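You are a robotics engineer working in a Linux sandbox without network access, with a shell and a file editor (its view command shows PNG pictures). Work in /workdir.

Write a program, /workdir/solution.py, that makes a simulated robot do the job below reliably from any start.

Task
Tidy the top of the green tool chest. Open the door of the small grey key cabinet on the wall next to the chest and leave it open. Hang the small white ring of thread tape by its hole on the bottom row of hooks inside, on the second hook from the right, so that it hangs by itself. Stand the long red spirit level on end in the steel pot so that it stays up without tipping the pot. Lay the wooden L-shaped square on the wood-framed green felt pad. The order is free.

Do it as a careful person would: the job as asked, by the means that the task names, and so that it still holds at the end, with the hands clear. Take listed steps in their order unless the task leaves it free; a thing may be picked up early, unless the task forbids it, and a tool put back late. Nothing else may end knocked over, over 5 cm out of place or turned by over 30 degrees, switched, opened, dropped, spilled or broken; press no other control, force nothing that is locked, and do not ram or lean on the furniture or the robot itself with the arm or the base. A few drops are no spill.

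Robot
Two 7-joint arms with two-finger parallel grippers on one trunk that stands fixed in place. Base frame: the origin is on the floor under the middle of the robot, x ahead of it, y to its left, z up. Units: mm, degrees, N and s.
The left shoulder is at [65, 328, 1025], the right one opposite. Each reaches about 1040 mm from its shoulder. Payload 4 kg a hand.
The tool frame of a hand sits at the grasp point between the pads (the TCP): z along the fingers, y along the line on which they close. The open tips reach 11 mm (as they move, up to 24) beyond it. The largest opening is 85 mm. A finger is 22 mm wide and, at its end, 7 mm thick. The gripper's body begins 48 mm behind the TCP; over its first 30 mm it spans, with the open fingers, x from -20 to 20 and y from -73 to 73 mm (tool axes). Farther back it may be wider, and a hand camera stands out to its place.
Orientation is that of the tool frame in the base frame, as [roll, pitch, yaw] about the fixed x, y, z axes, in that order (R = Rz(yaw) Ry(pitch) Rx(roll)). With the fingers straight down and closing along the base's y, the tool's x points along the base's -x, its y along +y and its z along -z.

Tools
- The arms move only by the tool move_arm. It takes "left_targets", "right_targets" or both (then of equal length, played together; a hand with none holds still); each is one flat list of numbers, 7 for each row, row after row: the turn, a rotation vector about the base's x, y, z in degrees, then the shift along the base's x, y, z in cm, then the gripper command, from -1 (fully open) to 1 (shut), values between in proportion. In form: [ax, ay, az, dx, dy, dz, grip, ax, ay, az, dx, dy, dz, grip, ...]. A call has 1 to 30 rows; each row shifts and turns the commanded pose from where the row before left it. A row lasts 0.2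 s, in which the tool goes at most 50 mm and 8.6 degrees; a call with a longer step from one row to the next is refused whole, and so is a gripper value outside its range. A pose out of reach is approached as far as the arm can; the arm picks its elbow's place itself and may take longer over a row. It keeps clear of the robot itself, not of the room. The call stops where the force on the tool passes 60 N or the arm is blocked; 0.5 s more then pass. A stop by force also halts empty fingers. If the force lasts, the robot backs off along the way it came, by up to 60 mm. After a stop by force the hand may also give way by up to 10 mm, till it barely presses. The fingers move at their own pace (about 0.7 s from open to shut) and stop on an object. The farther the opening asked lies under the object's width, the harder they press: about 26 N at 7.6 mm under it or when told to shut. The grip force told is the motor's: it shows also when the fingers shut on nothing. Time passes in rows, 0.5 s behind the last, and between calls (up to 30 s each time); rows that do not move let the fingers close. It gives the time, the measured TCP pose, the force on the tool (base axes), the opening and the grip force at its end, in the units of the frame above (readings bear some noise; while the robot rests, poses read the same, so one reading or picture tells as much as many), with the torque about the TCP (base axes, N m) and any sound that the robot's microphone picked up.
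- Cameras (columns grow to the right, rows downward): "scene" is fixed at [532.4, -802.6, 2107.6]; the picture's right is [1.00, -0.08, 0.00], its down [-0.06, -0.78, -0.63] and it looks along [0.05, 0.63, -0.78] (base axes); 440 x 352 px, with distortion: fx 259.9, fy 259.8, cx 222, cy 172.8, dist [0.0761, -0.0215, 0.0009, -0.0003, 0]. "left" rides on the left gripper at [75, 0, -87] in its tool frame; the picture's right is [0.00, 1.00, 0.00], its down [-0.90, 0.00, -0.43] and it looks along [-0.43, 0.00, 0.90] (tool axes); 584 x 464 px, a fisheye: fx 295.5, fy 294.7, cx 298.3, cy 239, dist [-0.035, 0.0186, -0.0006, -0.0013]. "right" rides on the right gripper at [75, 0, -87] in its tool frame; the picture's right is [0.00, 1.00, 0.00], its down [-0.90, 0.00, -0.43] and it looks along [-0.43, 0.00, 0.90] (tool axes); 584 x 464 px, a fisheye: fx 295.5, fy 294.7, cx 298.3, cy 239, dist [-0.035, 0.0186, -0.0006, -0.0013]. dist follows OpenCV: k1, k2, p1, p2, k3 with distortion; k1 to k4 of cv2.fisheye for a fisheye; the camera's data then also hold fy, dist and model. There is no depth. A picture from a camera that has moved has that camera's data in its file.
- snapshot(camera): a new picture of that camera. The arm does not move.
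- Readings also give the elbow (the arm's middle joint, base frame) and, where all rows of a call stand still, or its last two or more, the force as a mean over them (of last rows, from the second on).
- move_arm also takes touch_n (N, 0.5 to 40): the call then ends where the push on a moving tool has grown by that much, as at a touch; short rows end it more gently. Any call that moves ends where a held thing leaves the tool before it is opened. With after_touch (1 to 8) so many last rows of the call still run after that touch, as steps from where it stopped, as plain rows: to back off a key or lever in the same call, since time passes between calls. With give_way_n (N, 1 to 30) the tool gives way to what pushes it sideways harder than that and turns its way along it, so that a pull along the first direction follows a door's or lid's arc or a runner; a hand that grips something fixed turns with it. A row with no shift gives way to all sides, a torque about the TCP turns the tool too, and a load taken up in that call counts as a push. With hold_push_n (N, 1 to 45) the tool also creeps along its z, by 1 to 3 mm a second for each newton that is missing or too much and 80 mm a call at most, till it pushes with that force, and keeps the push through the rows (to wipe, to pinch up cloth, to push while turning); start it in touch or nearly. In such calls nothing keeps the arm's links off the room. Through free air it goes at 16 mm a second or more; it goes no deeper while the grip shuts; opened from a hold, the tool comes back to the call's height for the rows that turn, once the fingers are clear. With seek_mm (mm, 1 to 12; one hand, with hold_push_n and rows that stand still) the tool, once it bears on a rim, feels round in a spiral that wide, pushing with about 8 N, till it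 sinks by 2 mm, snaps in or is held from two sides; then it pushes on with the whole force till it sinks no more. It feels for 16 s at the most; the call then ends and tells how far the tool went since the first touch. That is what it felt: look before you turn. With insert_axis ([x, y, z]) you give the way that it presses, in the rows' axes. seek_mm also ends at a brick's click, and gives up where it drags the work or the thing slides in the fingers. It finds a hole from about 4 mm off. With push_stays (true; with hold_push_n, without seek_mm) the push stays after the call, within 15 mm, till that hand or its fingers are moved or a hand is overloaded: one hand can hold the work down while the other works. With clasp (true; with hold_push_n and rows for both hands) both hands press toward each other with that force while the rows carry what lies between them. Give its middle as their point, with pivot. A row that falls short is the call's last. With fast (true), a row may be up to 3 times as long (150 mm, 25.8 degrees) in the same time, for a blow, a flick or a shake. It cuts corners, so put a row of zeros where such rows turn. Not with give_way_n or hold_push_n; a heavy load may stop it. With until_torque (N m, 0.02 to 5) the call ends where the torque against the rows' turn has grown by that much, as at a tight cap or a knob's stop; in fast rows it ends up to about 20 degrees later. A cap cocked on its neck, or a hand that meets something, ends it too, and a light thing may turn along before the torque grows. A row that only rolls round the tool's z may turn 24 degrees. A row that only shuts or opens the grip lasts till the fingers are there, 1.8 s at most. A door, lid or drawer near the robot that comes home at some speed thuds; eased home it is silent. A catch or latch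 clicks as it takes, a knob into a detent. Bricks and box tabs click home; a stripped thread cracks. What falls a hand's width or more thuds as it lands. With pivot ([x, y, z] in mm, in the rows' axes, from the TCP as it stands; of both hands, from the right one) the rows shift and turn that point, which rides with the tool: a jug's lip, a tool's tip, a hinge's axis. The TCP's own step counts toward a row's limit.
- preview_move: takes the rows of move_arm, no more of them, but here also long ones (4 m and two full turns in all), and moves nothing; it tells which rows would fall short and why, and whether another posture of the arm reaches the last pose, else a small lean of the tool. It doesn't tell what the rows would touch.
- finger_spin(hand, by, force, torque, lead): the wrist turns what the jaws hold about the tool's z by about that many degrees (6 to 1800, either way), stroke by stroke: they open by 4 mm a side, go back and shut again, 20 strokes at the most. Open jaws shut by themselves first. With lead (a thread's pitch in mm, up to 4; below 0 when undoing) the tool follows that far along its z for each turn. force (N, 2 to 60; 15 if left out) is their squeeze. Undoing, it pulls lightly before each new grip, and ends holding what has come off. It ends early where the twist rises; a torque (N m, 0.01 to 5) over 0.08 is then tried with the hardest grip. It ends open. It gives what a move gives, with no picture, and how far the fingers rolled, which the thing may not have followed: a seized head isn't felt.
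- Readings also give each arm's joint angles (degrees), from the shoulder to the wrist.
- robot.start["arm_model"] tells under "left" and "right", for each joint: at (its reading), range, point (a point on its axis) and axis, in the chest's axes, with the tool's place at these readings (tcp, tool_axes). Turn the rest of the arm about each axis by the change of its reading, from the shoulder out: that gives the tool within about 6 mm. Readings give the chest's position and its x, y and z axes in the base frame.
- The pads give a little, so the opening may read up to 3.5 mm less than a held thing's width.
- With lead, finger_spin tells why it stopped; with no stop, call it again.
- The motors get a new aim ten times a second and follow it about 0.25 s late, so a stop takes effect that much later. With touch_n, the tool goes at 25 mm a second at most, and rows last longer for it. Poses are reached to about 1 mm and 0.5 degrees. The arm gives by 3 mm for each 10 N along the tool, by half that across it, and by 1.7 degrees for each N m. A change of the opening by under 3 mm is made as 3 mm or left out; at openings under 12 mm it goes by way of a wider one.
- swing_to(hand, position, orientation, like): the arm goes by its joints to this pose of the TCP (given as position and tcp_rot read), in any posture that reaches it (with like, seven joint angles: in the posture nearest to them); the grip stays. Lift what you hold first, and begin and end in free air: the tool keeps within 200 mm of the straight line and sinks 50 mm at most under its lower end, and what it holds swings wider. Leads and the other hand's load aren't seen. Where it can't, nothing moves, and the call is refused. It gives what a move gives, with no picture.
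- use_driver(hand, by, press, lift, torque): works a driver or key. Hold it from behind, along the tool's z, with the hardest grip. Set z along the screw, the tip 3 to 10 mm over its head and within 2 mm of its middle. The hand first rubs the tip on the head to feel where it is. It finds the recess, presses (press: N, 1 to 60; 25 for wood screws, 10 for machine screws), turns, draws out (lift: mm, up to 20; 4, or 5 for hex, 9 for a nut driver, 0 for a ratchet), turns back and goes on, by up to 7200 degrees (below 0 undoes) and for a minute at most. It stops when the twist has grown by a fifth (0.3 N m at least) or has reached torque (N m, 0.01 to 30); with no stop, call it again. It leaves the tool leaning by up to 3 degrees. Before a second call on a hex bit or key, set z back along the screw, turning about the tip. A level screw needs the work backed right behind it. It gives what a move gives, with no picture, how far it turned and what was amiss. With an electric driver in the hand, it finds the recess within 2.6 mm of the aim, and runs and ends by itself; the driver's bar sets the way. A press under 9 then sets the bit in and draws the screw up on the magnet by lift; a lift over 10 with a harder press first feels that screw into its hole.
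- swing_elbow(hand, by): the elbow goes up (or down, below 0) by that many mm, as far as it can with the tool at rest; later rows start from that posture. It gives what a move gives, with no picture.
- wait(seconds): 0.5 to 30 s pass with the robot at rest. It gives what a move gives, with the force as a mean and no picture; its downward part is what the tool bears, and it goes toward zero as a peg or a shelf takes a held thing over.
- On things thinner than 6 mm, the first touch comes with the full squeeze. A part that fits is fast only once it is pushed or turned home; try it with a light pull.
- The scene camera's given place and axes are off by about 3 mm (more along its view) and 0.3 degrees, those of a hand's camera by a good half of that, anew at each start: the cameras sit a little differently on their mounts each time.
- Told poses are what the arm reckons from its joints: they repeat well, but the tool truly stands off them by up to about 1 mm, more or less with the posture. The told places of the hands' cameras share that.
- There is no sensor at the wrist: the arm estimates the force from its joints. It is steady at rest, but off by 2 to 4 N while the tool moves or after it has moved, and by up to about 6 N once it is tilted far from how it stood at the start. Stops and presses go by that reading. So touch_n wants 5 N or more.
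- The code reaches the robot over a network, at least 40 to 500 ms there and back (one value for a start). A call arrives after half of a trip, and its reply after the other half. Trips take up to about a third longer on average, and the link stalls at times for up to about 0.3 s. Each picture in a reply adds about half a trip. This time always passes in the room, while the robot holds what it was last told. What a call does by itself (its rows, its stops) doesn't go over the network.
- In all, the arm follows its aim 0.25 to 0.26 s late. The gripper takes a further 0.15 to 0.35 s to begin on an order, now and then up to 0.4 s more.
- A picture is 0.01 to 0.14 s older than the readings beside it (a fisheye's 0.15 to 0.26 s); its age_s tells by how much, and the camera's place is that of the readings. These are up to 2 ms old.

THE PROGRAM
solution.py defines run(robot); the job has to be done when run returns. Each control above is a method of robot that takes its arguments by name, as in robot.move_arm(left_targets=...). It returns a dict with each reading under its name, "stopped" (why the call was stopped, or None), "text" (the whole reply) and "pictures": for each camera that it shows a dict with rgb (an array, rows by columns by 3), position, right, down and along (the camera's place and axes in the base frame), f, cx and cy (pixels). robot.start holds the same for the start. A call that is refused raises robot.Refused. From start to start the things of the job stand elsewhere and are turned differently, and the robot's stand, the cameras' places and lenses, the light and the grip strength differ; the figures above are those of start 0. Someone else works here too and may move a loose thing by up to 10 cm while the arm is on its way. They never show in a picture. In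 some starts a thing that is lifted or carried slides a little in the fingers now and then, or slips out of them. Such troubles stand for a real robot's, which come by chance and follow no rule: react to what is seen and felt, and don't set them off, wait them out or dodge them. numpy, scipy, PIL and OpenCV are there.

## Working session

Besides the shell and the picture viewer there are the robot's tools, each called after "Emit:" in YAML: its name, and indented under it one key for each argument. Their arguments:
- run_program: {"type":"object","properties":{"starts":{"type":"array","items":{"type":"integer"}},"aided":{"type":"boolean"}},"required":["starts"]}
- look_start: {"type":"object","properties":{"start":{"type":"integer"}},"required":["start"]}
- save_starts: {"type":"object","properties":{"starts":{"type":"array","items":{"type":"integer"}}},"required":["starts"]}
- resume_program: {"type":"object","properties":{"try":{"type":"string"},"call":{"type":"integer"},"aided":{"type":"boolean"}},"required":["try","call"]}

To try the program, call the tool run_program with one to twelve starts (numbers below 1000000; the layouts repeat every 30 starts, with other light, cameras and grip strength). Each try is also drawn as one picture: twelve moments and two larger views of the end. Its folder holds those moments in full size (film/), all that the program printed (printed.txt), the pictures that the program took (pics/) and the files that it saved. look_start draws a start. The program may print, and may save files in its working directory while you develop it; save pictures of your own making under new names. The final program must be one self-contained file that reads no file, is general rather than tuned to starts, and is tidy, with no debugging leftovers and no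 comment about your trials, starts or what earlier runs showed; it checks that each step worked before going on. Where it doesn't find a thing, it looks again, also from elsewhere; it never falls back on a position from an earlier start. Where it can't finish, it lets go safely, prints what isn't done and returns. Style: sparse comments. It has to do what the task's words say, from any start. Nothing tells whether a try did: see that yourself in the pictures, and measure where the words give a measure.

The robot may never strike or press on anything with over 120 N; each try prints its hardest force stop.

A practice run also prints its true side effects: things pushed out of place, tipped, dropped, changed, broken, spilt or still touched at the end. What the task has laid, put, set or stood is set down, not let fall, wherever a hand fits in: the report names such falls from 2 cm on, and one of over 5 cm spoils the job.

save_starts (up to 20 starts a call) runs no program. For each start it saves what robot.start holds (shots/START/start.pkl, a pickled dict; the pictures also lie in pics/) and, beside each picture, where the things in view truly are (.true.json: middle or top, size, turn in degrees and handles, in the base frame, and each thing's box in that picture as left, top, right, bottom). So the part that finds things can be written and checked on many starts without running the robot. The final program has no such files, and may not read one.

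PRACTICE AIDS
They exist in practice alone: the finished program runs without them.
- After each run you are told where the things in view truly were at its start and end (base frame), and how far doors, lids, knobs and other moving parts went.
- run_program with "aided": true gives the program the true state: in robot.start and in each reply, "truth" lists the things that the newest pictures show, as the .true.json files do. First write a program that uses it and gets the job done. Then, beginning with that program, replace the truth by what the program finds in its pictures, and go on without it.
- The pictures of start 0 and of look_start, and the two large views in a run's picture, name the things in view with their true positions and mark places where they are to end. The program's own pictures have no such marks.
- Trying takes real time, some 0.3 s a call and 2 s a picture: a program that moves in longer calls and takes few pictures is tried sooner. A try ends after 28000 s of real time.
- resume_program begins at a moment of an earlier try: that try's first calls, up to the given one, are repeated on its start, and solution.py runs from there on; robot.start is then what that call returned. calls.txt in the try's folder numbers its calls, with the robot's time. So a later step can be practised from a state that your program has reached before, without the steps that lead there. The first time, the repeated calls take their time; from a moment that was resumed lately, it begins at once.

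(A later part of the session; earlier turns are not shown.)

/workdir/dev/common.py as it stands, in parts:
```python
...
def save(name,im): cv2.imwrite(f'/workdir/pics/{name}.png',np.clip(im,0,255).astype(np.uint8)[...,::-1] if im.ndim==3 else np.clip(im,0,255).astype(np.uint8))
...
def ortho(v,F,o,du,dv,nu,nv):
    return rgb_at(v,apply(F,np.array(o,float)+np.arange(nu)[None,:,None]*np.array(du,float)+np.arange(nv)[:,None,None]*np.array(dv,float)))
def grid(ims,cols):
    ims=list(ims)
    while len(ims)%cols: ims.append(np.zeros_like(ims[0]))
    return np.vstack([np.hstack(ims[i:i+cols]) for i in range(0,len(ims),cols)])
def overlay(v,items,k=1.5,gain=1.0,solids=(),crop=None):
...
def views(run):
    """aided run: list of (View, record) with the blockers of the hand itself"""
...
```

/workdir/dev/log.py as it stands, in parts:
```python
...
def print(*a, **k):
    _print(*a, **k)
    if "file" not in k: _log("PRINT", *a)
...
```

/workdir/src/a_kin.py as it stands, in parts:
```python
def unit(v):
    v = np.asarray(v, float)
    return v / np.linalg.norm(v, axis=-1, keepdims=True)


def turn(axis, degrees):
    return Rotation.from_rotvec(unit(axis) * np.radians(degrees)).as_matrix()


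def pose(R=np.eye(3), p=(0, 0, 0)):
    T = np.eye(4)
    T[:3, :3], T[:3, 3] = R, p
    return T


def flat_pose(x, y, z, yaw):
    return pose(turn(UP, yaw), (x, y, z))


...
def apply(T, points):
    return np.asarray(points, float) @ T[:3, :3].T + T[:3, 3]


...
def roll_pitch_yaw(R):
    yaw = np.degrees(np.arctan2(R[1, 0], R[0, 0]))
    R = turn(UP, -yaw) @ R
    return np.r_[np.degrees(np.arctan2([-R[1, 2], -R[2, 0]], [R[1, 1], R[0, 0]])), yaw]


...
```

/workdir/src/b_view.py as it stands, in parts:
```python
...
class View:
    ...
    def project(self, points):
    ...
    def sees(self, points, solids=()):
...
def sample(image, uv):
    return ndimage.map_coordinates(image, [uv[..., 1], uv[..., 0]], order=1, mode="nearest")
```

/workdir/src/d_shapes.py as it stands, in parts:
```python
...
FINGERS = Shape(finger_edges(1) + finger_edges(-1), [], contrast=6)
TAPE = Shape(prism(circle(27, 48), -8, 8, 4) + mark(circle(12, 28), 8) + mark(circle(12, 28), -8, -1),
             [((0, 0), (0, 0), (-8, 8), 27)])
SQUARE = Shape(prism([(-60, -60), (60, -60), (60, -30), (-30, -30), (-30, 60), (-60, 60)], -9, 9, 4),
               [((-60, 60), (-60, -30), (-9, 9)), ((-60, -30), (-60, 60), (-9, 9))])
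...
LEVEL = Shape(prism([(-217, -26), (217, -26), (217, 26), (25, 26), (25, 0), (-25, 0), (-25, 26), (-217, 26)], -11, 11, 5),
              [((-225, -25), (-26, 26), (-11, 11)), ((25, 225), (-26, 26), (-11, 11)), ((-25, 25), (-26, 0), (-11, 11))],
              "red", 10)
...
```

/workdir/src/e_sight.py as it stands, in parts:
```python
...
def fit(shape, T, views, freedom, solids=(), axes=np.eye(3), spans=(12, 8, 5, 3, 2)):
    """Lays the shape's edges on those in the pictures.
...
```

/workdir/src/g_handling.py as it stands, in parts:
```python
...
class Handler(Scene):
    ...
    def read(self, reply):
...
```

```bash
cd /workdir && cat src/h_job.py dev/log.py dev/common.py dev/build.sh dev/lg.sh
```

```text
class Job(Handler):
    def door_strokes(self, arm, goal, cost):
        """Ways to take the knob between level pads, in which it can swivel, and to lead it round to the goal."""
        angles = np.linspace(self.door, goal, int(abs(goal - self.door) / 5) + 2)
        spaces = [self.space(arm, 34, touch=["knob"], **self.door_solids(angle)) for angle in angles]
        before, after = (self.space(arm, 62, touch=["knob"], **self.door_solids(angle)) for angle in angles[[0, -1]])
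        for first_slant, last_slant, side in product((0, -15, 20, 40), (45, 25, 65), (1, -1)):
            arc = [self.leaf_pose(angle) @ pose(turn(UP, slant) @ tool_axes([1, 0, 0], [0, side, 0]), KNOB) @ pose(p=-9 * UP)
                   for angle, slant in zip(angles, np.linspace(first_slant, last_slant, len(angles)))]
            legs = [(arc[0], before), *zip(arc[1:], spaces[1:]), (arc[-1] @ pose(p=-70 * UP), after)]
            yield Stroke(arm, arc[0] @ pose(p=-70 * UP), legs, cost + abs(first_slant) / 5 + abs(last_slant - 40) / 5)

    def pull_door(self):
        plan = best_strokes([stroke for arm in self.arms for goal, cost in ((98, 0), (88, 20))
                             for stroke in self.door_strokes(arm, goal, cost)])
        if not plan:
            raise Trouble("no hand can lead the door round")
        arm = plan.stroke.arm
        self.grip(arm, 62)
        self.travel(plan)
        before, at, *arc, _ = plan.stroke.check()
        try:
            self.move(arm, before)
            self.move(arm, at, touch_n=10)
            self.grip(arm, 0)
            if abs(arm.opening - 33) > 6:
                raise Trouble("the fingers missed the knob")
            self.follow(arm, *arc, mm=12)
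        finally:
            knob = apply(inv(self.cabinet) @ arm.tcp, 9 * UP)
            if arm.opening > 20:
                self.set_door(max((heading_of(KNOB) - heading_of(knob) + 180) % 360 - 180, 0))
            self.grip(arm, 62)
            self.follow(arm, arm.tcp @ pose(p=-70 * UP), mm=15)

    def open_door(self):
        if self.door is None:
            self.find_cabinet()
        if self.door < 80:
            self.pull_door()
        for view in self.cabinet_views():
            angle = self.measure_door(view)
            if angle is not None:
                self.set_door(angle)
                if angle < 80:
                    raise Trouble("the door is not wide open")
                if self.measure_hooks(view):
                    return
        raise Trouble("the open cabinet can't be made out")

    def tape_grasps(self):
        T = self.tape.pose
        return [[grasp_at(T, T[:3, 3], heading, tilt, 54, cost) for heading in range(0, 360, 6)]
                for tilt, cost in ((35, 0), (28, 2), (42, 3), (20, 5), (10, 9), (48, 8), (53, 12))]

    def hang_stroke(self, arm, grip, width, R):
        """Leads the ring, turned by R, level over the hook's tip, lowers it, and draws the open fingers back."""
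        y, z = HOOKS[TARGET_HOOK], RAILS[0]
        first, near, over, down = (self.cabinet @ pose(R, (x, y, z + dz)) @ inv(grip)
                                   for x, dz in ((-45, -15), (18, -15), (53, -15), (53, -21)))
        loaded = self.space(arm, width, self.tape.balls_at(grip), ["hook"])
        opened = self.space(arm, 66, touch=["hook"])
        return Stroke(arm, first, [(near, loaded), (over, loaded), (down, loaded), (first, opened)], turned=R)

    def hang_strokes(self, arm, grip, width):
        facing = turn([0, 1, 0], -90) @ turn(UP, -heading_of(grip[2, :3] + 1e-6))
        return [self.hang_stroke(arm, grip, width, turn([1, 0, 0], roll) @ facing) for roll in range(0, 360, 20)]

    def hang_tape(self):
        tape = self.tape
        if not self.door or self.door < 80:
            raise Trouble("the door is not open")
        arm = self.take(tape, self.tape_grasps, self.hang_strokes)
        R = self.carry(arm, self.hang_strokes).turned
        for _ in range(4):
            grip = tape.grip
            view = self.picture(arm)
            self.measure_grip(arm, view)
            self.measure_hooks(view)
            first, near, over, down, _ = self.hang_stroke(arm, tape.grip, 54, R).check()
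            if close(arm.tcp, near, 2.5, 3):
                break
            self.move(arm, near, mm=12)
        try:
            self.move(arm, near, over, mm=3, touch_n=6)
        except Trouble:
            self.follow(arm, near, first)
            raise
        self.follow(arm, down, mm=1, touch_n=6)
        self.release(arm, shifted(arm.tcp, gap(over, first)[0]), 66)
        tape.placed = True
        self.check_tape(self.picture(arm))

    def check_tape(self, view):
        tape = self.tape
        hanging = self.cabinet @ pose(turn([0, 1, 0], -90), (54, HOOKS[TARGET_HOOK], RAILS[0] - 24))
        found = fit(TAPE, hanging, [view], (6, 5, 5, 0, 12, 12), axes=self.cabinet[:3, :3])
        tape.placed = found.share > 0.5 and found.count >= tape.least and close(found.pose, hanging, 14)
        self.put(tape, found.pose if tape.placed else None)
        if not tape.placed:
            raise Trouble("the tape does not hang on its hook")

    def square_grasps(self):
        T = self.square.pose
        groups = []
        for along, across in ((0, 1), (1, 0)):
            for way, tilt, out in product((1, -1), (0, 20, 35, 45, 55, -20, -35), (-10, 15, 40)):
                point = T[:3, 3] + T[:3, along] * out - T[:3, across] * 45
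                groups.append([grasp_at(T, point, heading_of(way * T[:3, along]), tilt, 30,
                                        abs(tilt - 15) / 5 + (out + 10) / 4)])
        return groups

    def lay_stroke(self, arm, grip, width, yaw):
        corners = SQUARE.edges[:, 0] @ turn(UP, yaw).T
        x, y, _ = -(corners.min(0) + corners.max(0)) / 2
        return self.place_stroke(arm, self.square, grip, width, self.pad.pose @ flat_pose(x, y, 18, yaw), 120, ["pad"],
                                 20 * abs(np.sin(np.radians(2 * yaw))), yaw=yaw)

    def lay_strokes(self, arm, grip, width):
        return [self.lay_stroke(arm, grip, width, yaw) for yaw in range(0, 360, 15)]

    def lay_square(self):
        square, pad = self.square, self.pad
        self.locate(pad)
        arm = self.take(square, self.square_grasps, self.lay_strokes)
        yaw = self.carry(arm, self.lay_strokes).yaw
        view = self.picture(arm)
        self.measure_grip(arm, view)
        self.confirm(view, pad, 20)
        _, above, at, back = self.lay_stroke(arm, square.grip, 30, yaw).check()
        self.move(arm, above)
        self.lower(arm, at)
        self.release(arm, back)
        square.placed = True
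        self.check_square(self.picture(arm))

    def check_square(self, view):
        square = self.square
        found = fit(SQUARE, square.pose, [view], (8, 8, 3, 2, 2, 5), self.hiding(square, self.pad))
        x, y, z = np.abs(apply(inv(self.pad.pose) @ found.pose, SQUARE.edges[:, 0])).max(0)
        square.placed = found.share > 0.45 and found.count > 40 and x < 98 and y < 73 and z < 33
        self.put(square, found.pose if square.placed else None)
        if not square.placed:
            raise Trouble("the square does not lie on the pad")

    def level_grasps(self):
        T = self.level.pose
        on_edge = abs(T[2, 1]) > 0.7
        spots = [(0, 22)] if on_edge else [(42, 52), (-42, 52)]
        return [[grasp_at(T, apply(T, (x, 0, 0)), heading_of(way * T[:3, 0]), tilt, width,
                          abs(tilt) / 3 + 2 * abs(lean), lean) for lean in (0, 6, -6, 12, -12, 18, -18)]
                for (x, width), way, tilt in product(spots, (1, -1), (0, 14, -14, -28))]

    def stand_stroke(self, arm, grip, width, R):
        """Lowers the level, turned by R, into the pot. Its flat side should face the other arm, which watches."""
        at = pose(R, np.r_[self.pot.pose[:2, 3], MAT + POT_FLOOR + 225]) @ inv(grip)
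        loaded = self.space(arm, width, self.level.balls_at(grip), ["pot", "mat"])
        opened = self.space(arm, OPEN)
        slant = 1 - abs(unit(self.other(arm).kin.shoulder - self.pot.pose[:3, 3]) @ R[:, 2])
        return Stroke(arm, shifted(at, (130 - POT_FLOOR + 22) * UP), [(at, loaded), (at @ pose(p=-110 * UP), opened)],
                      50 * slant, turned=R)

    def stand_strokes(self, arm, grip, width):
        return [self.stand_stroke(arm, grip, width, turn(UP, yaw) @ turn([0, 1, 0], end))
                for yaw in range(0, 360, 20) for end in (90, -90)]

    def watch_pot(self, arm):
        """Brings the free hand's camera to where it sees the pot's mouth and the flat of the level above it."""
        mouth = apply(self.pot.pose, 65 * UP)
        flat = self.level.pose[:3, 2]
        eyes = []
        for heading, rise, distance in product(range(0, 360, 20), (25, 40), (300, 400, 520, 650)):
            way = turn(UP, heading) @ turn([0, 1, 0], -rise)[:, 0]
            slant = 1 - abs(turn(UP, heading)[:, 0] @ flat)
            eyes.append((mouth + distance * way, 120 * slant + (distance - 300) / 10 + (40 - rise) / 3))
        plan = self.plan_look(mouth + 90 * UP, eyes, [self.other(arm)], above=17, rolls=(0, 30, -30),
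                              wanted=[mouth, mouth + 60 * UP])
        if not plan:
            raise Trouble("the free hand can't get a view of the pot")
        watcher = self.travel(plan)
        watcher.settled = True
        return watcher

    def stand_level(self):
        level, pot = self.level, self.pot
        self.locate(pot)
        arm = self.take(level, self.level_grasps, self.stand_strokes)
        R = self.carry(arm, self.stand_strokes).turned
        watcher = self.watch_pot(arm)
        for _ in range(5):
            view = self.picture(watcher)
            self.measure_grip(arm, view)
            self.confirm(view, pot, 40)
            above, at, back = self.stand_stroke(arm, level.grip, level.grasp.width, R).check()
            foot = apply(level.grip, -225 * np.sign(R[2, 0]) * np.eye(3)[0])
            if np.linalg.norm(apply(arm.tcp, foot) - apply(above, foot)) < 1.8 and close(arm.tcp, above, 8, 1):
                break
            self.move(arm, above, mm=12, degrees=2)
        try:
            self.move(arm, shifted(above, -16 * UP), mm=8)
            if self.follow(arm, shifted(above, -36 * UP), mm=1.5, touch_n=6):
                raise Trouble("the level met the pot's rim")
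            self.lower(arm, at)
        except Trouble:
            if arm.load:
                self.follow(arm, above, mm=12)
            raise
        self.release(arm, back, OPEN)
        level.placed = True
        self.check_level(self.picture(watcher))

    def check_level(self, view):
        level, pot = self.level, self.pot
        found = fit(POT, pot.pose, [view], (6, 6, 0.5, 0, 0, 0), self.hiding(pot))
        upright = found.share > 0.5
        starts = [pose(turn(level.pose[:3, 1], a) @ level.pose[:3, :3], level.pose[:3, 3]) for a in (0, 5, -5)]
        found = max((fit(LEVEL, T, [view], (12, 12, 2, 5, 5, 5), self.hiding(level), spans=(30, 15, 8, 5, 3)) for T in starts),
                    key=lambda f: f.merit)
        level.placed = upright and found.share > 0.5 and found.count >= level.least and abs(found.pose[2, 0]) > 0.96
        self.put(level, found.pose if level.placed else None)
        if not level.placed:
            raise Trouble("the level does not stand in the pot")

    def attempt(self, step, tries):
        for _ in range(tries):
            try:
                step()
                return True
            except (Trouble, self.robot.Refused) as trouble:
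                print(f"{step.__name__}: {trouble}")
        return False

    def free_hands(self):
        for arm in self.arms:
            if arm.load:
                self.set_aside(arm)

    def run(self):
        steps = {"open the key cabinet": self.open_door, "hang up the tape": self.hang_tape,
                 "lay the square on the pad": self.lay_square, "stand the level in the pot": self.stand_level}
        if self.attempt(self.survey, 2):
            for name in 2 * list(steps):
                if name in steps and self.attempt(steps[name], 4):
                    del steps[name]
                self.attempt(self.free_hands, 3)
        print("Not done: " + "; ".join(steps) if steps else "The job is done.")


def run(robot):
    Job(robot).run()


# ---- dev logging (not part of the final program) ----
import sys as _sys, time as _time, pickle as _pickle
np.set_printoptions(precision=1, suppress=True, linewidth=200)
_T = [0.0, 0, 0]; _J = []; _last = {}
def _log(*a):
    with open("log.txt", "a") as f:
        print(f"[{_T[0]:5.1f} c{_T[1]}]", *a, file=f)
def _who(d=2):
    f = _sys._getframe(d); out = []
    while f and len(out) < 3:
        n = f.f_code.co_name
        if n not in ("w", "<genexpr>", "attempt", "run", "rows", "follow", "move", "swing", "drive", "look", "travel", "<lambda>"): out.append(n)
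        f = f.f_back
    return "<".join(out[:2])
class _Robot:
    def __init__(s, r): s._r = r; s.start = r.start; s.Refused = r.Refused; s.job = None
    def truth(s, things, cam):
        names = {'thread tape':'tape','spirit level':'level','stick pot':'pot','clamping square':'square','felted display panel':'pad'}
        for t in things:
            if t["name"] in names:
                n = names[t["name"]]; th = getattr(_J[0], n); c = np.array(t["centre"])
                held = [a for a in _J[0].arms if a.load is th]
                if held: _log("    TRUE held", n, "in tool", apply(inv(held[0].tcp), c), c, {k: v for k, v in t.items() if k not in ("name", "centre", "size", "box")})
                elif np.linalg.norm(c - _last.get(n, c * 0)) > 1.5: _log("    TRUE", n, c, t.get("yaw"), t.get("tilt"))
                _last[n] = c
        with open("views.pkl", "ab") as f:
            _pickle.dump(dict(call=_T[1], cam=cam, truth=things, arms={a.name: dict(tcp=a.tcp, q=a.q, opening=a.opening, lens=a.lens_error, load=a.load and a.load.name, grip=a.load and a.load.grip, nominal=a.load and a.load.grasp.grip) for a in _J[0].arms}), f)
    def __getattr__(s, name):
        fn = getattr(s._r, name)
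        def w(**k):
            try: rep = fn(**k)
            except s._r.Refused as e:
                _log("REFUSED", name, str(e)[:200], np.array(k.get("like", []))); raise
            _T[1] += 1; _T[0] = rep.get("t", _T[0])
            if name == "move_arm":
                h = "left" if "left_targets" in k else "right"; rows = np.reshape(k[h + "_targets"], (-1, 7))
                _log("  mv", h[0], _who(), len(rows), rows[:, 3:6].sum(0) * 10, "p", np.array(rep[h + "_position"]), "F", np.array(rep[h + "_wrist_force"]), "o", rep[h + "_opening"], rep["stopped"] or "")
            elif name == "swing_to":
                h = k["hand"]; d = np.abs(np.array(rep[h + "_joint angles"]) - k["like"]).max()
                _log("  sw", h[0], np.round(k["like"]).astype(int), f"off {d:.0f} elbow {np.linalg.norm(_K(h).chain(k['like'])[0][0, 3] - _K(h).chain(rep[h + '_joint angles'])[0][0, 3]):.0f}", "o", rep[h + "_opening"], rep["stopped"] or "")
            elif name == "snapshot":
                _log("  PIC", _T[1], k["camera"], _who())
                if "truth" in rep: s.truth(rep["truth"], k["camera"])
            return rep
        return w
def _wrap(cls, name, after):
    fn = getattr(cls, name)
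    def w(self, *a, **k):
        r = fn(self, *a, **k); after(self, r, *a, **k); return r
    setattr(cls, name, w)
def _pose(T): return "None" if T is None else f"{T[:3,3]} {roll_pitch_yaw(T[:3,:3])}"
_fit = fit; _names = {id(v): k for k, v in list(globals().items()) if isinstance(v, Shape)}
def fit(shape, T, *a, **k):
    r = _fit(shape, T, *a, **k); who = _who()
    if not who.startswith("find_") and r.count and _sys._getframe(2).f_code.co_name != "<listcomp>":
        d, rv = gap(T, r.pose); _log("    fit", _names.get(id(shape)), who, f"{r.share:.2f} {r.count}", "d", d, rv)
    return r
_travel = Mover.travel
def travel(self, plan):
    g = getattr(plan.stroke, "grasp", None)
    _log("PLAN", _who(), plan.stroke.arm.name, f"{plan.cost:.0f}", _pose(plan.stroke.first), "" if g is None else f"tilt {np.degrees(np.arccos(-plan.stroke.first[2,2])):.0f} lean {g.lean}")
    return _travel(self, plan)
Mover.travel = travel
_wrap(Scene, "search", lambda s, r, t, v: r and _log("  search", t.name, _pose(t.pose)))
_wrap(Scene, "set_cabinet", lambda s, r, T: _log("  cabinet", _pose(T)))
_wrap(Scene, "measure_door", lambda s, r, v: _log("  door", r))
_wrap(Handler, "measure_grip", lambda s, r, a, *x, **k: _log("  grip", a.load.name, _pose(a.load.grip)))
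_K = lambda h: _J[0].arms[h == 'right'].kin
_wrap(Scene, '__init__', lambda s, r, *a: _J.append(s))
_print = print
def print(*a, **k):
    _print(*a, **k)
    if "file" not in k: _log("PRINT", *a)
_run = run
def run(robot):
    _run(_Robot(robot))
    _log("cpu", _time.process_time())
import sys,pickle,json,os,glob,time
for _f in sorted(glob.glob('/workdir/src/*.py')): exec(compile(open(_f).read(),_f,'exec'))
np.set_printoptions(precision=1,suppress=True,linewidth=170)
def start(s): return pickle.load(open(f'/workdir/shots/{s%30}/start.pkl','rb'))
def truth(s):
    T={}
    for c in ['scene','left','right']:
        for t in json.load(open(f'/workdir/shots/{s%30}/pics/000_{c}.true.json'))['things']: T.setdefault(t['name'],t)
    return T
def true_room(s):
    k=truth(s)['key cabinet door']; p=np.array(k['pivot']); d=np.array(k['centre'])-p
    yaw=round((np.degrees(np.arctan2(d[1],d[0]))+87)/45)*45
    R=turn(UP,yaw); r=R.T@p; r=np.array([np.round((r[0]-40)/50)*50+40,np.round((r[1]+21)/50)*50-21,0])
    return pose(R,R@r)
NAMES={'tape':'thread tape','level':'spirit level','pot':'stick pot','square':'clamping square','pad':'felted display panel'}
def true_poses(s):
    T=truth(s); out={}
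    for k,n in NAMES.items():
        if n in T: out[k]=flat_pose(*T[n]['centre'],T[n]['yaw'])
    if 'tape' not in out: out['tape']=true_room(s)@pose(p=(-180,-439,968))
    out['level']=out['level']@pose(turn([1,0,0],90))
    return out
def pic(f):
    f=f if f.startswith('/') else '/workdir/runs/'+f
    f=f.replace('.png','')
    d=json.load(open(f+'.json')); d['rgb']=cv2.imread(f+'.png')[:,:,::-1].copy(); return d
CAM=pose(np.column_stack([[0,1,0],unit([-.9026,0,-.4305]),unit([-.4305,0,.9026])]),[75,0,-87])
_cal={}
def hview(f,width=85):
    p=pic(f); v=View(p); v.raw=p['rgb']; v.tcp=v.pose@inv(CAM)
    if v.fisheye:
        f0=f if f.startswith('/') else '/workdir/runs/'+f
        f0=os.path.dirname(f0)+'/000_'+('left' if 'left' in os.path.basename(f0) else 'right')
        if f0 not in _cal and os.path.exists(f0+'.png'):
            u=View(pic(f0)); t=u.pose@inv(CAM)
            _cal[f0]=apply(inv(t),fit(FINGERS,t,[u],(5,5,5,0,0,0),axes=t[:3,:3],spans=(5,4,3,2,1,1))[0][:3,3])
        v.pose[:3,3]-=v.tcp[:3,:3]@_cal.get(f0,np.zeros(3))
        v.blockers=hand_solids(v.tcp,width)
    return v
def save(name,im): cv2.imwrite(f'/workdir/pics/{name}.png',np.clip(im,0,255).astype(np.uint8)[...,::-1] if im.ndim==3 else np.clip(im,0,255).astype(np.uint8))
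def rgb_at(v,P):
    uv=v.project(P); return np.stack([sample(v.rgb[...,k],uv) for k in range(3)],-1)
def ortho(v,F,o,du,dv,nu,nv):
    return rgb_at(v,apply(F,np.array(o,float)+np.arange(nu)[None,:,None]*np.array(du,float)+np.arange(nv)[:,None,None]*np.array(dv,float)))
def grid(ims,cols):
    ims=list(ims)
    while len(ims)%cols: ims.append(np.zeros_like(ims[0]))
    return np.vstack([np.hstack(ims[i:i+cols]) for i in range(0,len(ims),cols)])
def overlay(v,items,k=1.5,gain=1.0,solids=(),crop=None):
    im=cv2.resize(np.clip(v.rgb*gain,0,255).astype(np.uint8),None,fx=k,fy=k,interpolation=cv2.INTER_CUBIC)
    for shape,T in items:
        P,n,f,ok=find_edges(shape,T,v,solids,2)
        if not len(P): continue
        for uv,o,d in zip(v.project(P),ok,f):
            cv2.circle(im,tuple(np.round((uv+.5)*k-.5).astype(int)),1,(0,255,0) if o and abs(d)<1.3 else (0,160,255) if o else (255,0,255),-1)
    if crop is not None:
        c=(v.project(crop[0])*k).astype(int); w,h=crop[1:]
        im=np.pad(im,((2000,2000),(2000,2000),(0,0)))[c[1]-h//2+2000:c[1]+h//2+2000,c[0]-w//2+2000:c[0]+w//2+2000]
    return im
def views(run):
    """aided run: list of (View, record) with the blockers of the hand itself"""
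    recs=[]
    with open(f'/workdir/runs/{run}/views.pkl','rb') as f:
        while True:
            try: recs.append(pickle.load(f))
            except EOFError: break
    files=sorted(glob.glob(f'/workdir/runs/{run}/pics/*.png'),key=lambda f:int(os.path.basename(f).split('_')[0]))[3:]
    assert len(files)==len(recs),(len(files),len(recs))
    out=[]
    for fn,r in zip(files,recs):
        a=r['arms'][r['cam']]; v=View(pic(fn)); v.eye-=a['tcp'][:3,:3]@a['lens']; v.blockers=hand_solids(a['tcp'],a['opening']); v.file=fn
        for n,b in r['arms'].items():
            if n!=r['cam']: v.blockers+=hand_solids(b['tcp'],b['opening'])
        r['true']={k:t for k,n in NAMES.items() for t in r['truth'] if t['name']==n}; r['arm']=a; r['run']=run
        out.append((v,r))
    return out
#!/bin/bash
# build.sh [extra files]: src + extras -> solution.py
cd /workdir; cat src/*.py "$@" > solution.py; python3 -c "import solution" && wc -l solution.py
#!/bin/bash
# lg.sh run [from] [to]: compact log
sed 's/stopped in row \([0-9]*\) (\([a-z]*\) hand): the force on the tool changed by as much as was asked[^)]*/TOUCH\1/; s/<<module>//' /workdir/runs/$1/log.txt | grep -v ' 0.00 0 d' | awk -v a=${2:-0} -v b=${3:-99999} '{t=substr($0,2,5)+0; if(t>=a&&t<=b)print}' | cut -c1-175
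```

```bash
cd /workdir && export OMP_NUM_THREADS=1 OPENBLAS_NUM_THREADS=1 && cat > dev/t23.py <<'E'
exec(open('/workdir/dev/common.py').read())
for run in ['015_start27','015_start4']:
    for v,r in views(run):
        ld={n:a['load'] for n,a in r['arms'].items() if a['load']}
        print(run[-7:],r['call'],r['cam'],ld,{k:int(np.linalg.norm(np.array(t['centre'])-v.eye)) for k,t in r['true'].items()})
    print([t for t in r['truth'] if t['name'] in ('spirit level',)])
for v,r in views('015_start4'):
    if r['arm']['load'] in('square','tape'): print(r['call'],r['true'][r['arm']['load']])
E
python3 dev/t23.py
```

```text
start27 4 right {} {'tape': 484, 'level': 460, 'pot': 374, 'square': 466, 'pad': 535}
start27 9 right {} {'tape': 625, 'level': 641, 'pot': 535, 'square': 617, 'pad': 696}
start27 26 right {} {'tape': 623, 'level': 640, 'pot': 533, 'square': 616, 'pad': 694}
start27 32 right {} {'tape': 203, 'level': 350, 'pot': 273, 'square': 426, 'pad': 254}
start27 36 right {} {'tape': 131, 'level': 334, 'pot': 267, 'square': 421, 'pad': 189}
start27 40 right {'right': 'tape'} {'tape': 130, 'level': 351, 'pot': 273, 'square': 426, 'pad': 254}
start27 48 right {'right': 'tape'} {'tape': 131, 'level': 593, 'pot': 480, 'square': 606, 'pad': 541}
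start27 51 right {'right': 'tape'} {'tape': 130, 'level': 624, 'pot': 513, 'square': 646, 'pad': 537}
start27 57 right {} {'tape': 223, 'level': 581, 'pot': 467, 'square': 594, 'pad': 525}
start27 64 right {} {'tape': 739, 'level': 270, 'pot': 241, 'square': 209, 'pad': 539}
start27 68 right {} {'tape': 756, 'level': 240, 'pot': 206, 'square': 141, 'pad': 524}
start27 72 right {'right': 'square'} {'tape': 740, 'level': 269, 'pot': 240, 'square': 141, 'pad': 538}
start27 78 right {'right': 'square'} {'tape': 421, 'level': 388, 'pot': 351, 'square': 140, 'pad': 272}
start27 85 right {} {'tape': 417, 'level': 394, 'pot': 356, 'square': 253, 'pad': 270}
start27 90 right {} {'tape': 613, 'level': 177, 'pot': 182, 'square': 301, 'pad': 311}
start27 94 right {} {'tape': 645, 'level': 112, 'pot': 142, 'square': 271, 'pad': 277}
start27 98 right {'right': 'level'} {'tape': 614, 'level': 116, 'pot': 182, 'square': 304, 'pad': 313}
start27 109 left {'right': 'level'} {'tape': 676, 'level': 232, 'pot': 347, 'square': 630, 'pad': 638}
start27 112 left {'right': 'level'} {'tape': 676, 'level': 236, 'pot': 347, 'square': 630, 'pad': 638}
start27 121 left {} {'tape': 676, 'level': 250, 'pot': 347, 'square': 630, 'pad': 638}
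[{'name': 'spirit level', 'centre': [397.0, -629.0, 1189.0], 'size': [450.0, 22.0, 52.0], 'yaw': 70.0, 'tilt': 90, 'foot_top_z': [964.0, 1414.0]}]
_start4 5 right {} {'tape': 581, 'level': 514, 'pot': 477, 'square': 510, 'pad': 626}
_start4 11 right {} {'tape': 626, 'level': 644, 'pot': 530, 'square': 627, 'pad': 697}
_start4 27 right {} {'tape': 624, 'level': 641, 'pot': 528, 'square': 625, 'pad': 695}
_start4 33 right {} {'tape': 199, 'level': 389, 'pot': 194, 'square': 476, 'pad': 240}
_start4 37 right {} {'tape': 128, 'level': 371, 'pot': 158, 'square': 462, 'pad': 186}
_start4 41 right {'right': 'tape'} {'tape': 128, 'level': 387, 'pot': 193, 'square': 475, 'pad': 239}
_start4 46 right {'right': 'tape'} {'tape': 129, 'level': 623, 'pot': 430, 'square': 636, 'pad': 572}
_start4 49 right {'right': 'tape'} {'tape': 128, 'level': 653, 'pot': 447, 'square': 676, 'pad': 571}
_start4 52 right {'right': 'tape'} {'tape': 129, 'level': 674, 'pot': 464, 'square': 692, 'pad': 591}
_start4 55 right {'right': 'tape'} {'tape': 128, 'level': 653, 'pot': 448, 'square': 676, 'pad': 571}
_start4 58 right {'right': 'tape'} {'tape': 128, 'level': 615, 'pot': 426, 'square': 631, 'pad': 565}
_start4 61 right {'right': 'tape'} {'tape': 129, 'level': 656, 'pot': 453, 'square': 679, 'pad': 576}
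_start4 67 right {} {'tape': 229, 'level': 622, 'pot': 431, 'square': 636, 'pad': 572}
_start4 73 right {} {'tape': 667, 'level': 233, 'pot': 303, 'square': 209, 'pad': 463}
_start4 77 right {} {'tape': 700, 'level': 165, 'pot': 278, 'square': 140, 'pad': 429}
_start4 81 right {'right': 'square'} {'tape': 667, 'level': 231, 'pot': 301, 'square': 140, 'pad': 462}
_start4 87 right {'right': 'square'} {'tape': 418, 'level': 396, 'pot': 270, 'square': 141, 'pad': 269}
_start4 94 right {} {'tape': 416, 'level': 399, 'pot': 271, 'square': 252, 'pad': 269}
_start4 98 right {} {'tape': 616, 'level': 178, 'pot': 232, 'square': 300, 'pad': 310}
_start4 102 right {} {'tape': 648, 'level': 112, 'pot': 202, 'square': 270, 'pad': 275}
_start4 106 right {'right': 'level'} {'tape': 618, 'level': 112, 'pot': 232, 'square': 303, 'pad': 312}
_start4 115 left {'right': 'level'} {'tape': 460, 'level': 234, 'pot': 339, 'square': 531, 'pad': 541}
_start4 118 left {'right': 'level'} {'tape': 460, 'level': 234, 'pot': 339, 'square': 531, 'pad': 541}
_start4 126 left {} {'tape': 460, 'level': 244, 'pot': 340, 'square': 532, 'pad': 541}
[{'name': 'spirit level', 'centre': [607.0, -561.0, 1189.0], 'size': [450.0, 22.0, 52.0], 'yaw': -60.0, 'tilt': 90, 'foot_top_z': [964.0, 1414.0]}]
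41 {'name': 'thread tape', 'centre': [697.0, -612.0, 1042.0], 'size': [54.0, 54.0, 16.0], 'yaw': 0.0, 'tilt': 0, 'foot_top_z': [1034.0, 1050.0]}
46 {'name': 'thread tape', 'centre': [843.0, -369.0, 1381.0], 'size': [54.0, 54.0, 16.0], 'yaw': 93.0, 'tilt': 89, 'foot_top_z': [1353.0, 1409.0]}
49 {'name': 'thread tape', 'centre': [904.0, -371.0, 1381.0], 'size': [54.0, 54.0, 16.0], 'yaw': 94.0, 'tilt': 90, 'foot_top_z': [1353.0, 1409.0]}
52 {'name': 'thread tape', 'centre': [904.0, -368.0, 1381.0], 'size': [54.0, 54.0, 16.0], 'yaw': 80.0, 'tilt': 92, 'foot_top_z': [1352.0, 1409.0]}
55 {'name': 'thread tape', 'centre': [903.0, -371.0, 1382.0], 'size': [54.0, 54.0, 16.0], 'yaw': 94.0, 'tilt': 89, 'foot_top_z': [1353.0, 1410.0]}
58 {'name': 'thread tape', 'centre': [841.0, -371.0, 1383.0], 'size': [54.0, 54.0, 16.0], 'yaw': 101.0, 'tilt': 92, 'foot_top_z': [1348.0, 1418.0]}
61 {'name': 'thread tape', 'centre': [903.0, -371.0, 1382.0], 'size': [54.0, 54.0, 16.0], 'yaw': 95.0, 'tilt': 91, 'foot_top_z': [1346.0, 1417.0]}
81 {'name': 'clamping square', 'centre': [299.0, -567.0, 1040.0], 'size': [120.0, 120.0, 18.0], 'yaw': 178.0, 'tilt': 0, 'foot_top_z': [1031.0, 1049.0]}
87 {'name': 'clamping square', 'centre': [694.0, -740.0, 1102.0], 'size': [120.0, 120.0, 18.0], 'yaw': -90.0, 'tilt': 1, 'foot_top_z': [1092.0, 1112.0]}
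```

```bash
cd /workdir && export OMP_NUM_THREADS=1 OPENBLAS_NUM_THREADS=1 && cat > dev/t24.py <<'E'
exec(open('/workdir/dev/common.py').read())
ims=[]
for run,calls in (('015_start27',(36,68,94)),('015_start4',(37,77,102))):
    for v,r in views(run):
        if r['call'] in calls:
            k=['tape','square','level'][calls.index(r['call'])]
            t=r['true'][k]; T=flat_pose(*t['centre'],t['yaw'])
            if k=='level': T=T@pose(turn([1,0,0],90))
            sh=dict(tape=TAPE,square=SQUARE,level=LEVEL)[k]
            if k=='square':
                T=max((fit(sh,flat_pose(*t['centre'],t['yaw']+a),[v],(3,3,0,0,0,1)) for a in (0,90,180,270)),key=lambda f:f.merit).pose
                print('square yaw offs',roll_pitch_yaw(T[:3,:3])[2]-t['yaw'],T[:3,3]-t['centre'])
            ims.append(overlay(v,[(sh,T)],k=2.2 if k=='tape' else 1.4,crop=(T[:3,3],520,420)))
save('m',grid(ims,3))
E
python3 dev/t24.py
```

```text
square yaw offs -0.3765227630624821 [-0.6 -1.3  0. ]
square yaw offs -0.17474791984849958 [-0.2  1.2  0. ]
```

View /workdir/pics/m.png

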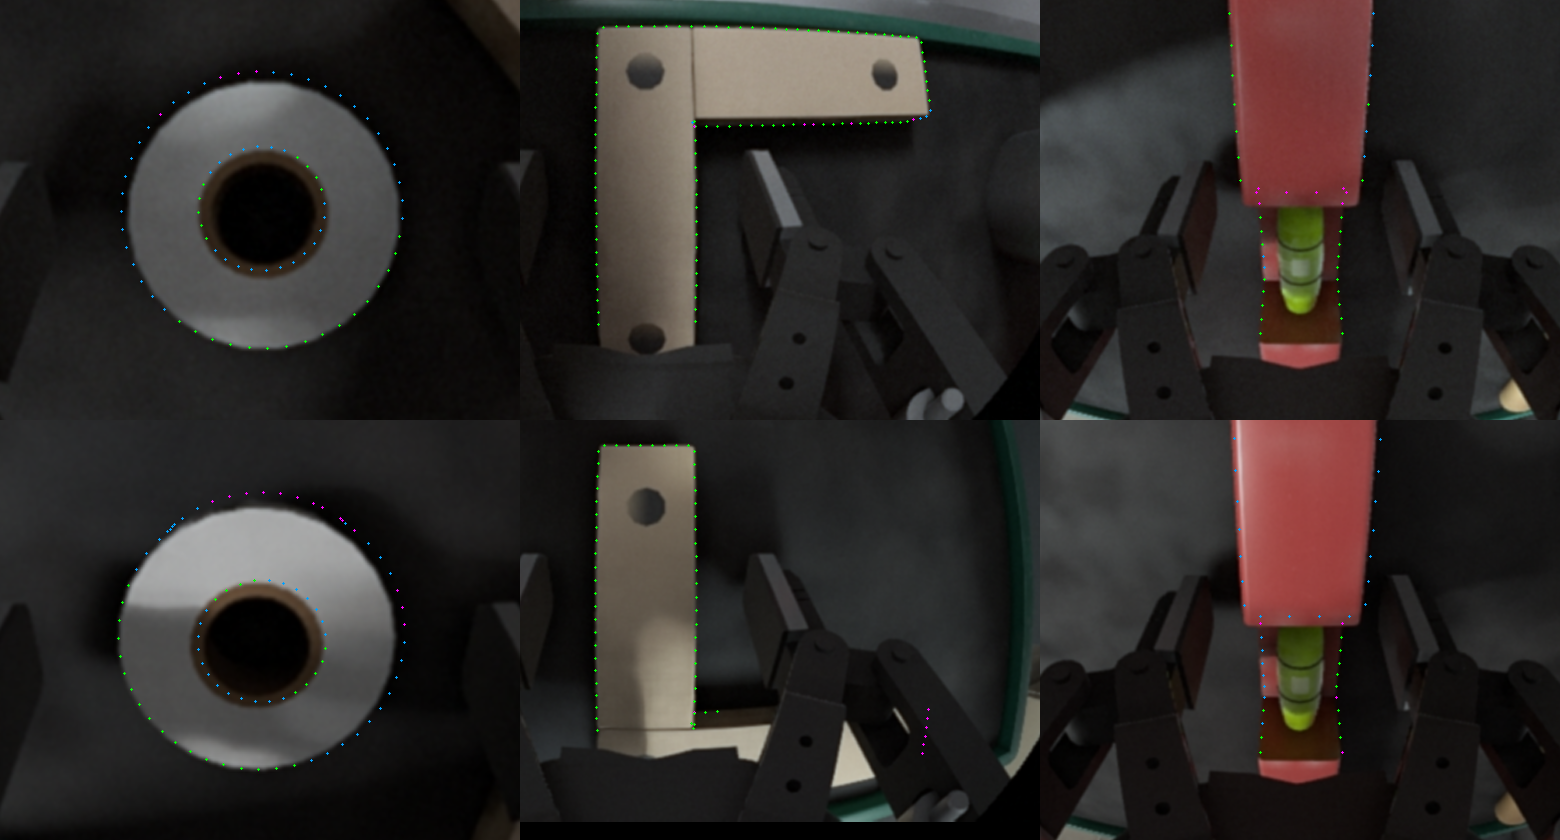

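```bash
cd /workdir && export OMP_NUM_THREADS=1 OPENBLAS_NUM_THREADS=1 && cat > dev/t25.py <<'E'
exec(open('/workdir/dev/common.py').read())
from scipy.optimize import least_squares
def ring(v,T,z,r0,sign):
    a=np.linspace(0,2*np.pi,72,endpoint=False); rr=np.arange(r0-4,r0+4,0.1)
    P=np.stack([np.cos(a)[:,None]*rr,np.sin(a)[:,None]*rr,np.full((72,len(rr)),z)],-1)
    W=apply(T,P); I=sample(v.channels['light'],v.project(W)); ok=v.sees(W[:,40])
    d=sign*np.gradient(ndimage.gaussian_filter1d(I,2,axis=1),axis=1)
    k=d.argmax(1); r=rr[k]; ok&=(k>2)&(k<len(rr)-3)
    A=np.column_stack([np.ones(72),np.cos(a),np.sin(a)])
    s=least_squares(lambda x:(A@x-r)[ok],[r0,0,0],loss='cauchy',f_scale=0.3)
    return s.x,np.median(np.abs(s.fun))
np.set_printoptions(precision=2)
for run in ['015_start27','015_start4','015_start12']:
    for v,r in views(run):
        t=r['true'].get('tape')
        if t and np.linalg.norm(t['centre']-v.eye)<240:
            T=pose(p=t['centre'])
            if t['tilt']>45:
                if not r['arm']['load']: continue
                T=pose((r['arm']['tcp']@r['arm']['nominal'])[:3,:3],t['centre'])
            print(run[-2:],r['call'],int(np.linalg.norm(t['centre']-v.eye)),int(np.degrees(np.arccos(unit(v.eye-T[:3,3])@T[:3,2]))),'outer %s %.2f'%ring(v,T,8,26.5,-1),'core %s %.2f'%ring(v,T,8,12.4,1))
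E
python3 dev/t25.py
```

```text
27 32 203 10 outer [26.08 -0.91  0.39] 0.11 core [12.22 -0.82  0.36] 0.07
27 36 131 4 outer [25.9  -1.11  0.37] 0.06 core [12.24 -1.11  0.38] 0.04
27 40 130 4 outer [25.78 -1.32  0.43] 0.07 core [12.19 -1.3   0.44] 0.05
27 48 131 3 outer [25.82  0.27  0.03] 0.06 core [12.26  0.29  0.02] 0.05
27 51 130 3 outer [25.71  0.36 -0.41] 0.06 core [12.2   0.37 -0.43] 0.04
t4 33 199 6 outer [26.   -0.94  1.08] 0.08 core [12.24 -1.01  1.06] 0.07
t4 37 128 16 outer [25.95 -0.95  0.77] 0.05 core [12.3  -1.07  0.76] 0.05
t4 41 128 16 outer [25.87 -0.63  0.59] 0.06 core [12.26 -0.7   0.6 ] 0.04
t4 46 129 16 outer [25.93  0.65 -1.22] 0.10 core [12.29  0.56 -1.24] 0.04
t4 49 128 16 outer [25.83  0.7  -1.27] 0.14 core [12.27  0.6  -1.32] 0.05
t4 52 129 16 outer [25.92  0.61 -0.62] 0.20 core [12.33  0.52 -0.73] 0.04
t4 55 128 16 outer [25.79  0.64 -0.65] 0.12 core [12.25  0.57 -0.66] 0.04
t4 58 128 16 outer [25.71  1.12  0.01] 0.12 core [12.19  0.94 -0.04] 0.05
t4 61 129 16 outer [25.95  0.71 -0.26] 0.12 core [12.32  0.57 -0.25] 0.04
12 54 202 9 outer [26.04 -0.06 -1.2 ] 0.09 core [12.18  0.03 -1.17] 0.07
12 58 129 4 outer [25.85 -0.22 -0.93] 0.04 core [12.21 -0.22 -0.9 ] 0.04
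12 62 128 3 outer [25.72  0.51 -1.16] 0.06 core [12.18  0.46 -1.13] 0.04
12 67 128 3 outer [25.64  0.37 -1.27] 0.04 core [12.16  0.35 -1.28] 0.04
12 70 128 3 outer [25.6   0.17 -1.52] 0.05 core [12.12  0.16 -1.52] 0.05
```

```bash
cd /workdir && export OMP_NUM_THREADS=1 OPENBLAS_NUM_THREADS=1 && sed -i 's/^TAPE = Shape(prism(circle(27, 48), -8, 8, 4) + mark(circle(12, 28), 8) + mark(circle(12, 28), -8, -1),/TAPE = Shape(prism(circle(25.9, 48), -8, 8, 4) + mark(circle(12.25, 36), 8) + mark(circle(12.25, 36), -8, -1),/' src/d_shapes.py && cat > dev/t26.py <<'E'
exec(open('/workdir/dev/common.py').read())
ims=[]
for run,calls in (('015_start27',(112,121)),('015_start4',(118,126))):
    for v,r in views(run):
        if r['call'] in calls:
            t=r['true']['level']; a=r['arms']['right']
            if a['load']: T=a['tcp']@a['grip']; last=T
            else: T=pose(last[:3,:3],t['centre'])
            T=fit(LEVEL,T,[v],(5,5,5,3,3,3)).pose
            print(T[:3,3]-t['centre'])
            z=11*np.sign((v.eye-T[:3,3])@T[:3,2])
            im=ortho(v,T,(-240,40,z),(1/3,0,0),(0,-1/3,0),1440,240)
            im=np.clip(im*1.3,0,255).astype(np.uint8)
            for x in (-225,-217,-25,25,217,225): im[::3,(x+240)*3]=(0,255,255)
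            for y in (-26,0,26): im[(40-y)*3,::3]=(0,255,255)
            ims.append(im)
save('m',grid(ims,1))
E
python3 dev/t26.py
```

```text
[ 2.2 -3.7 -1.2]
[ 1.9 -2.7 -2.3]
[ 1.8 -3.  -1.1]
[ 2.  -2.8 -1.5]
```

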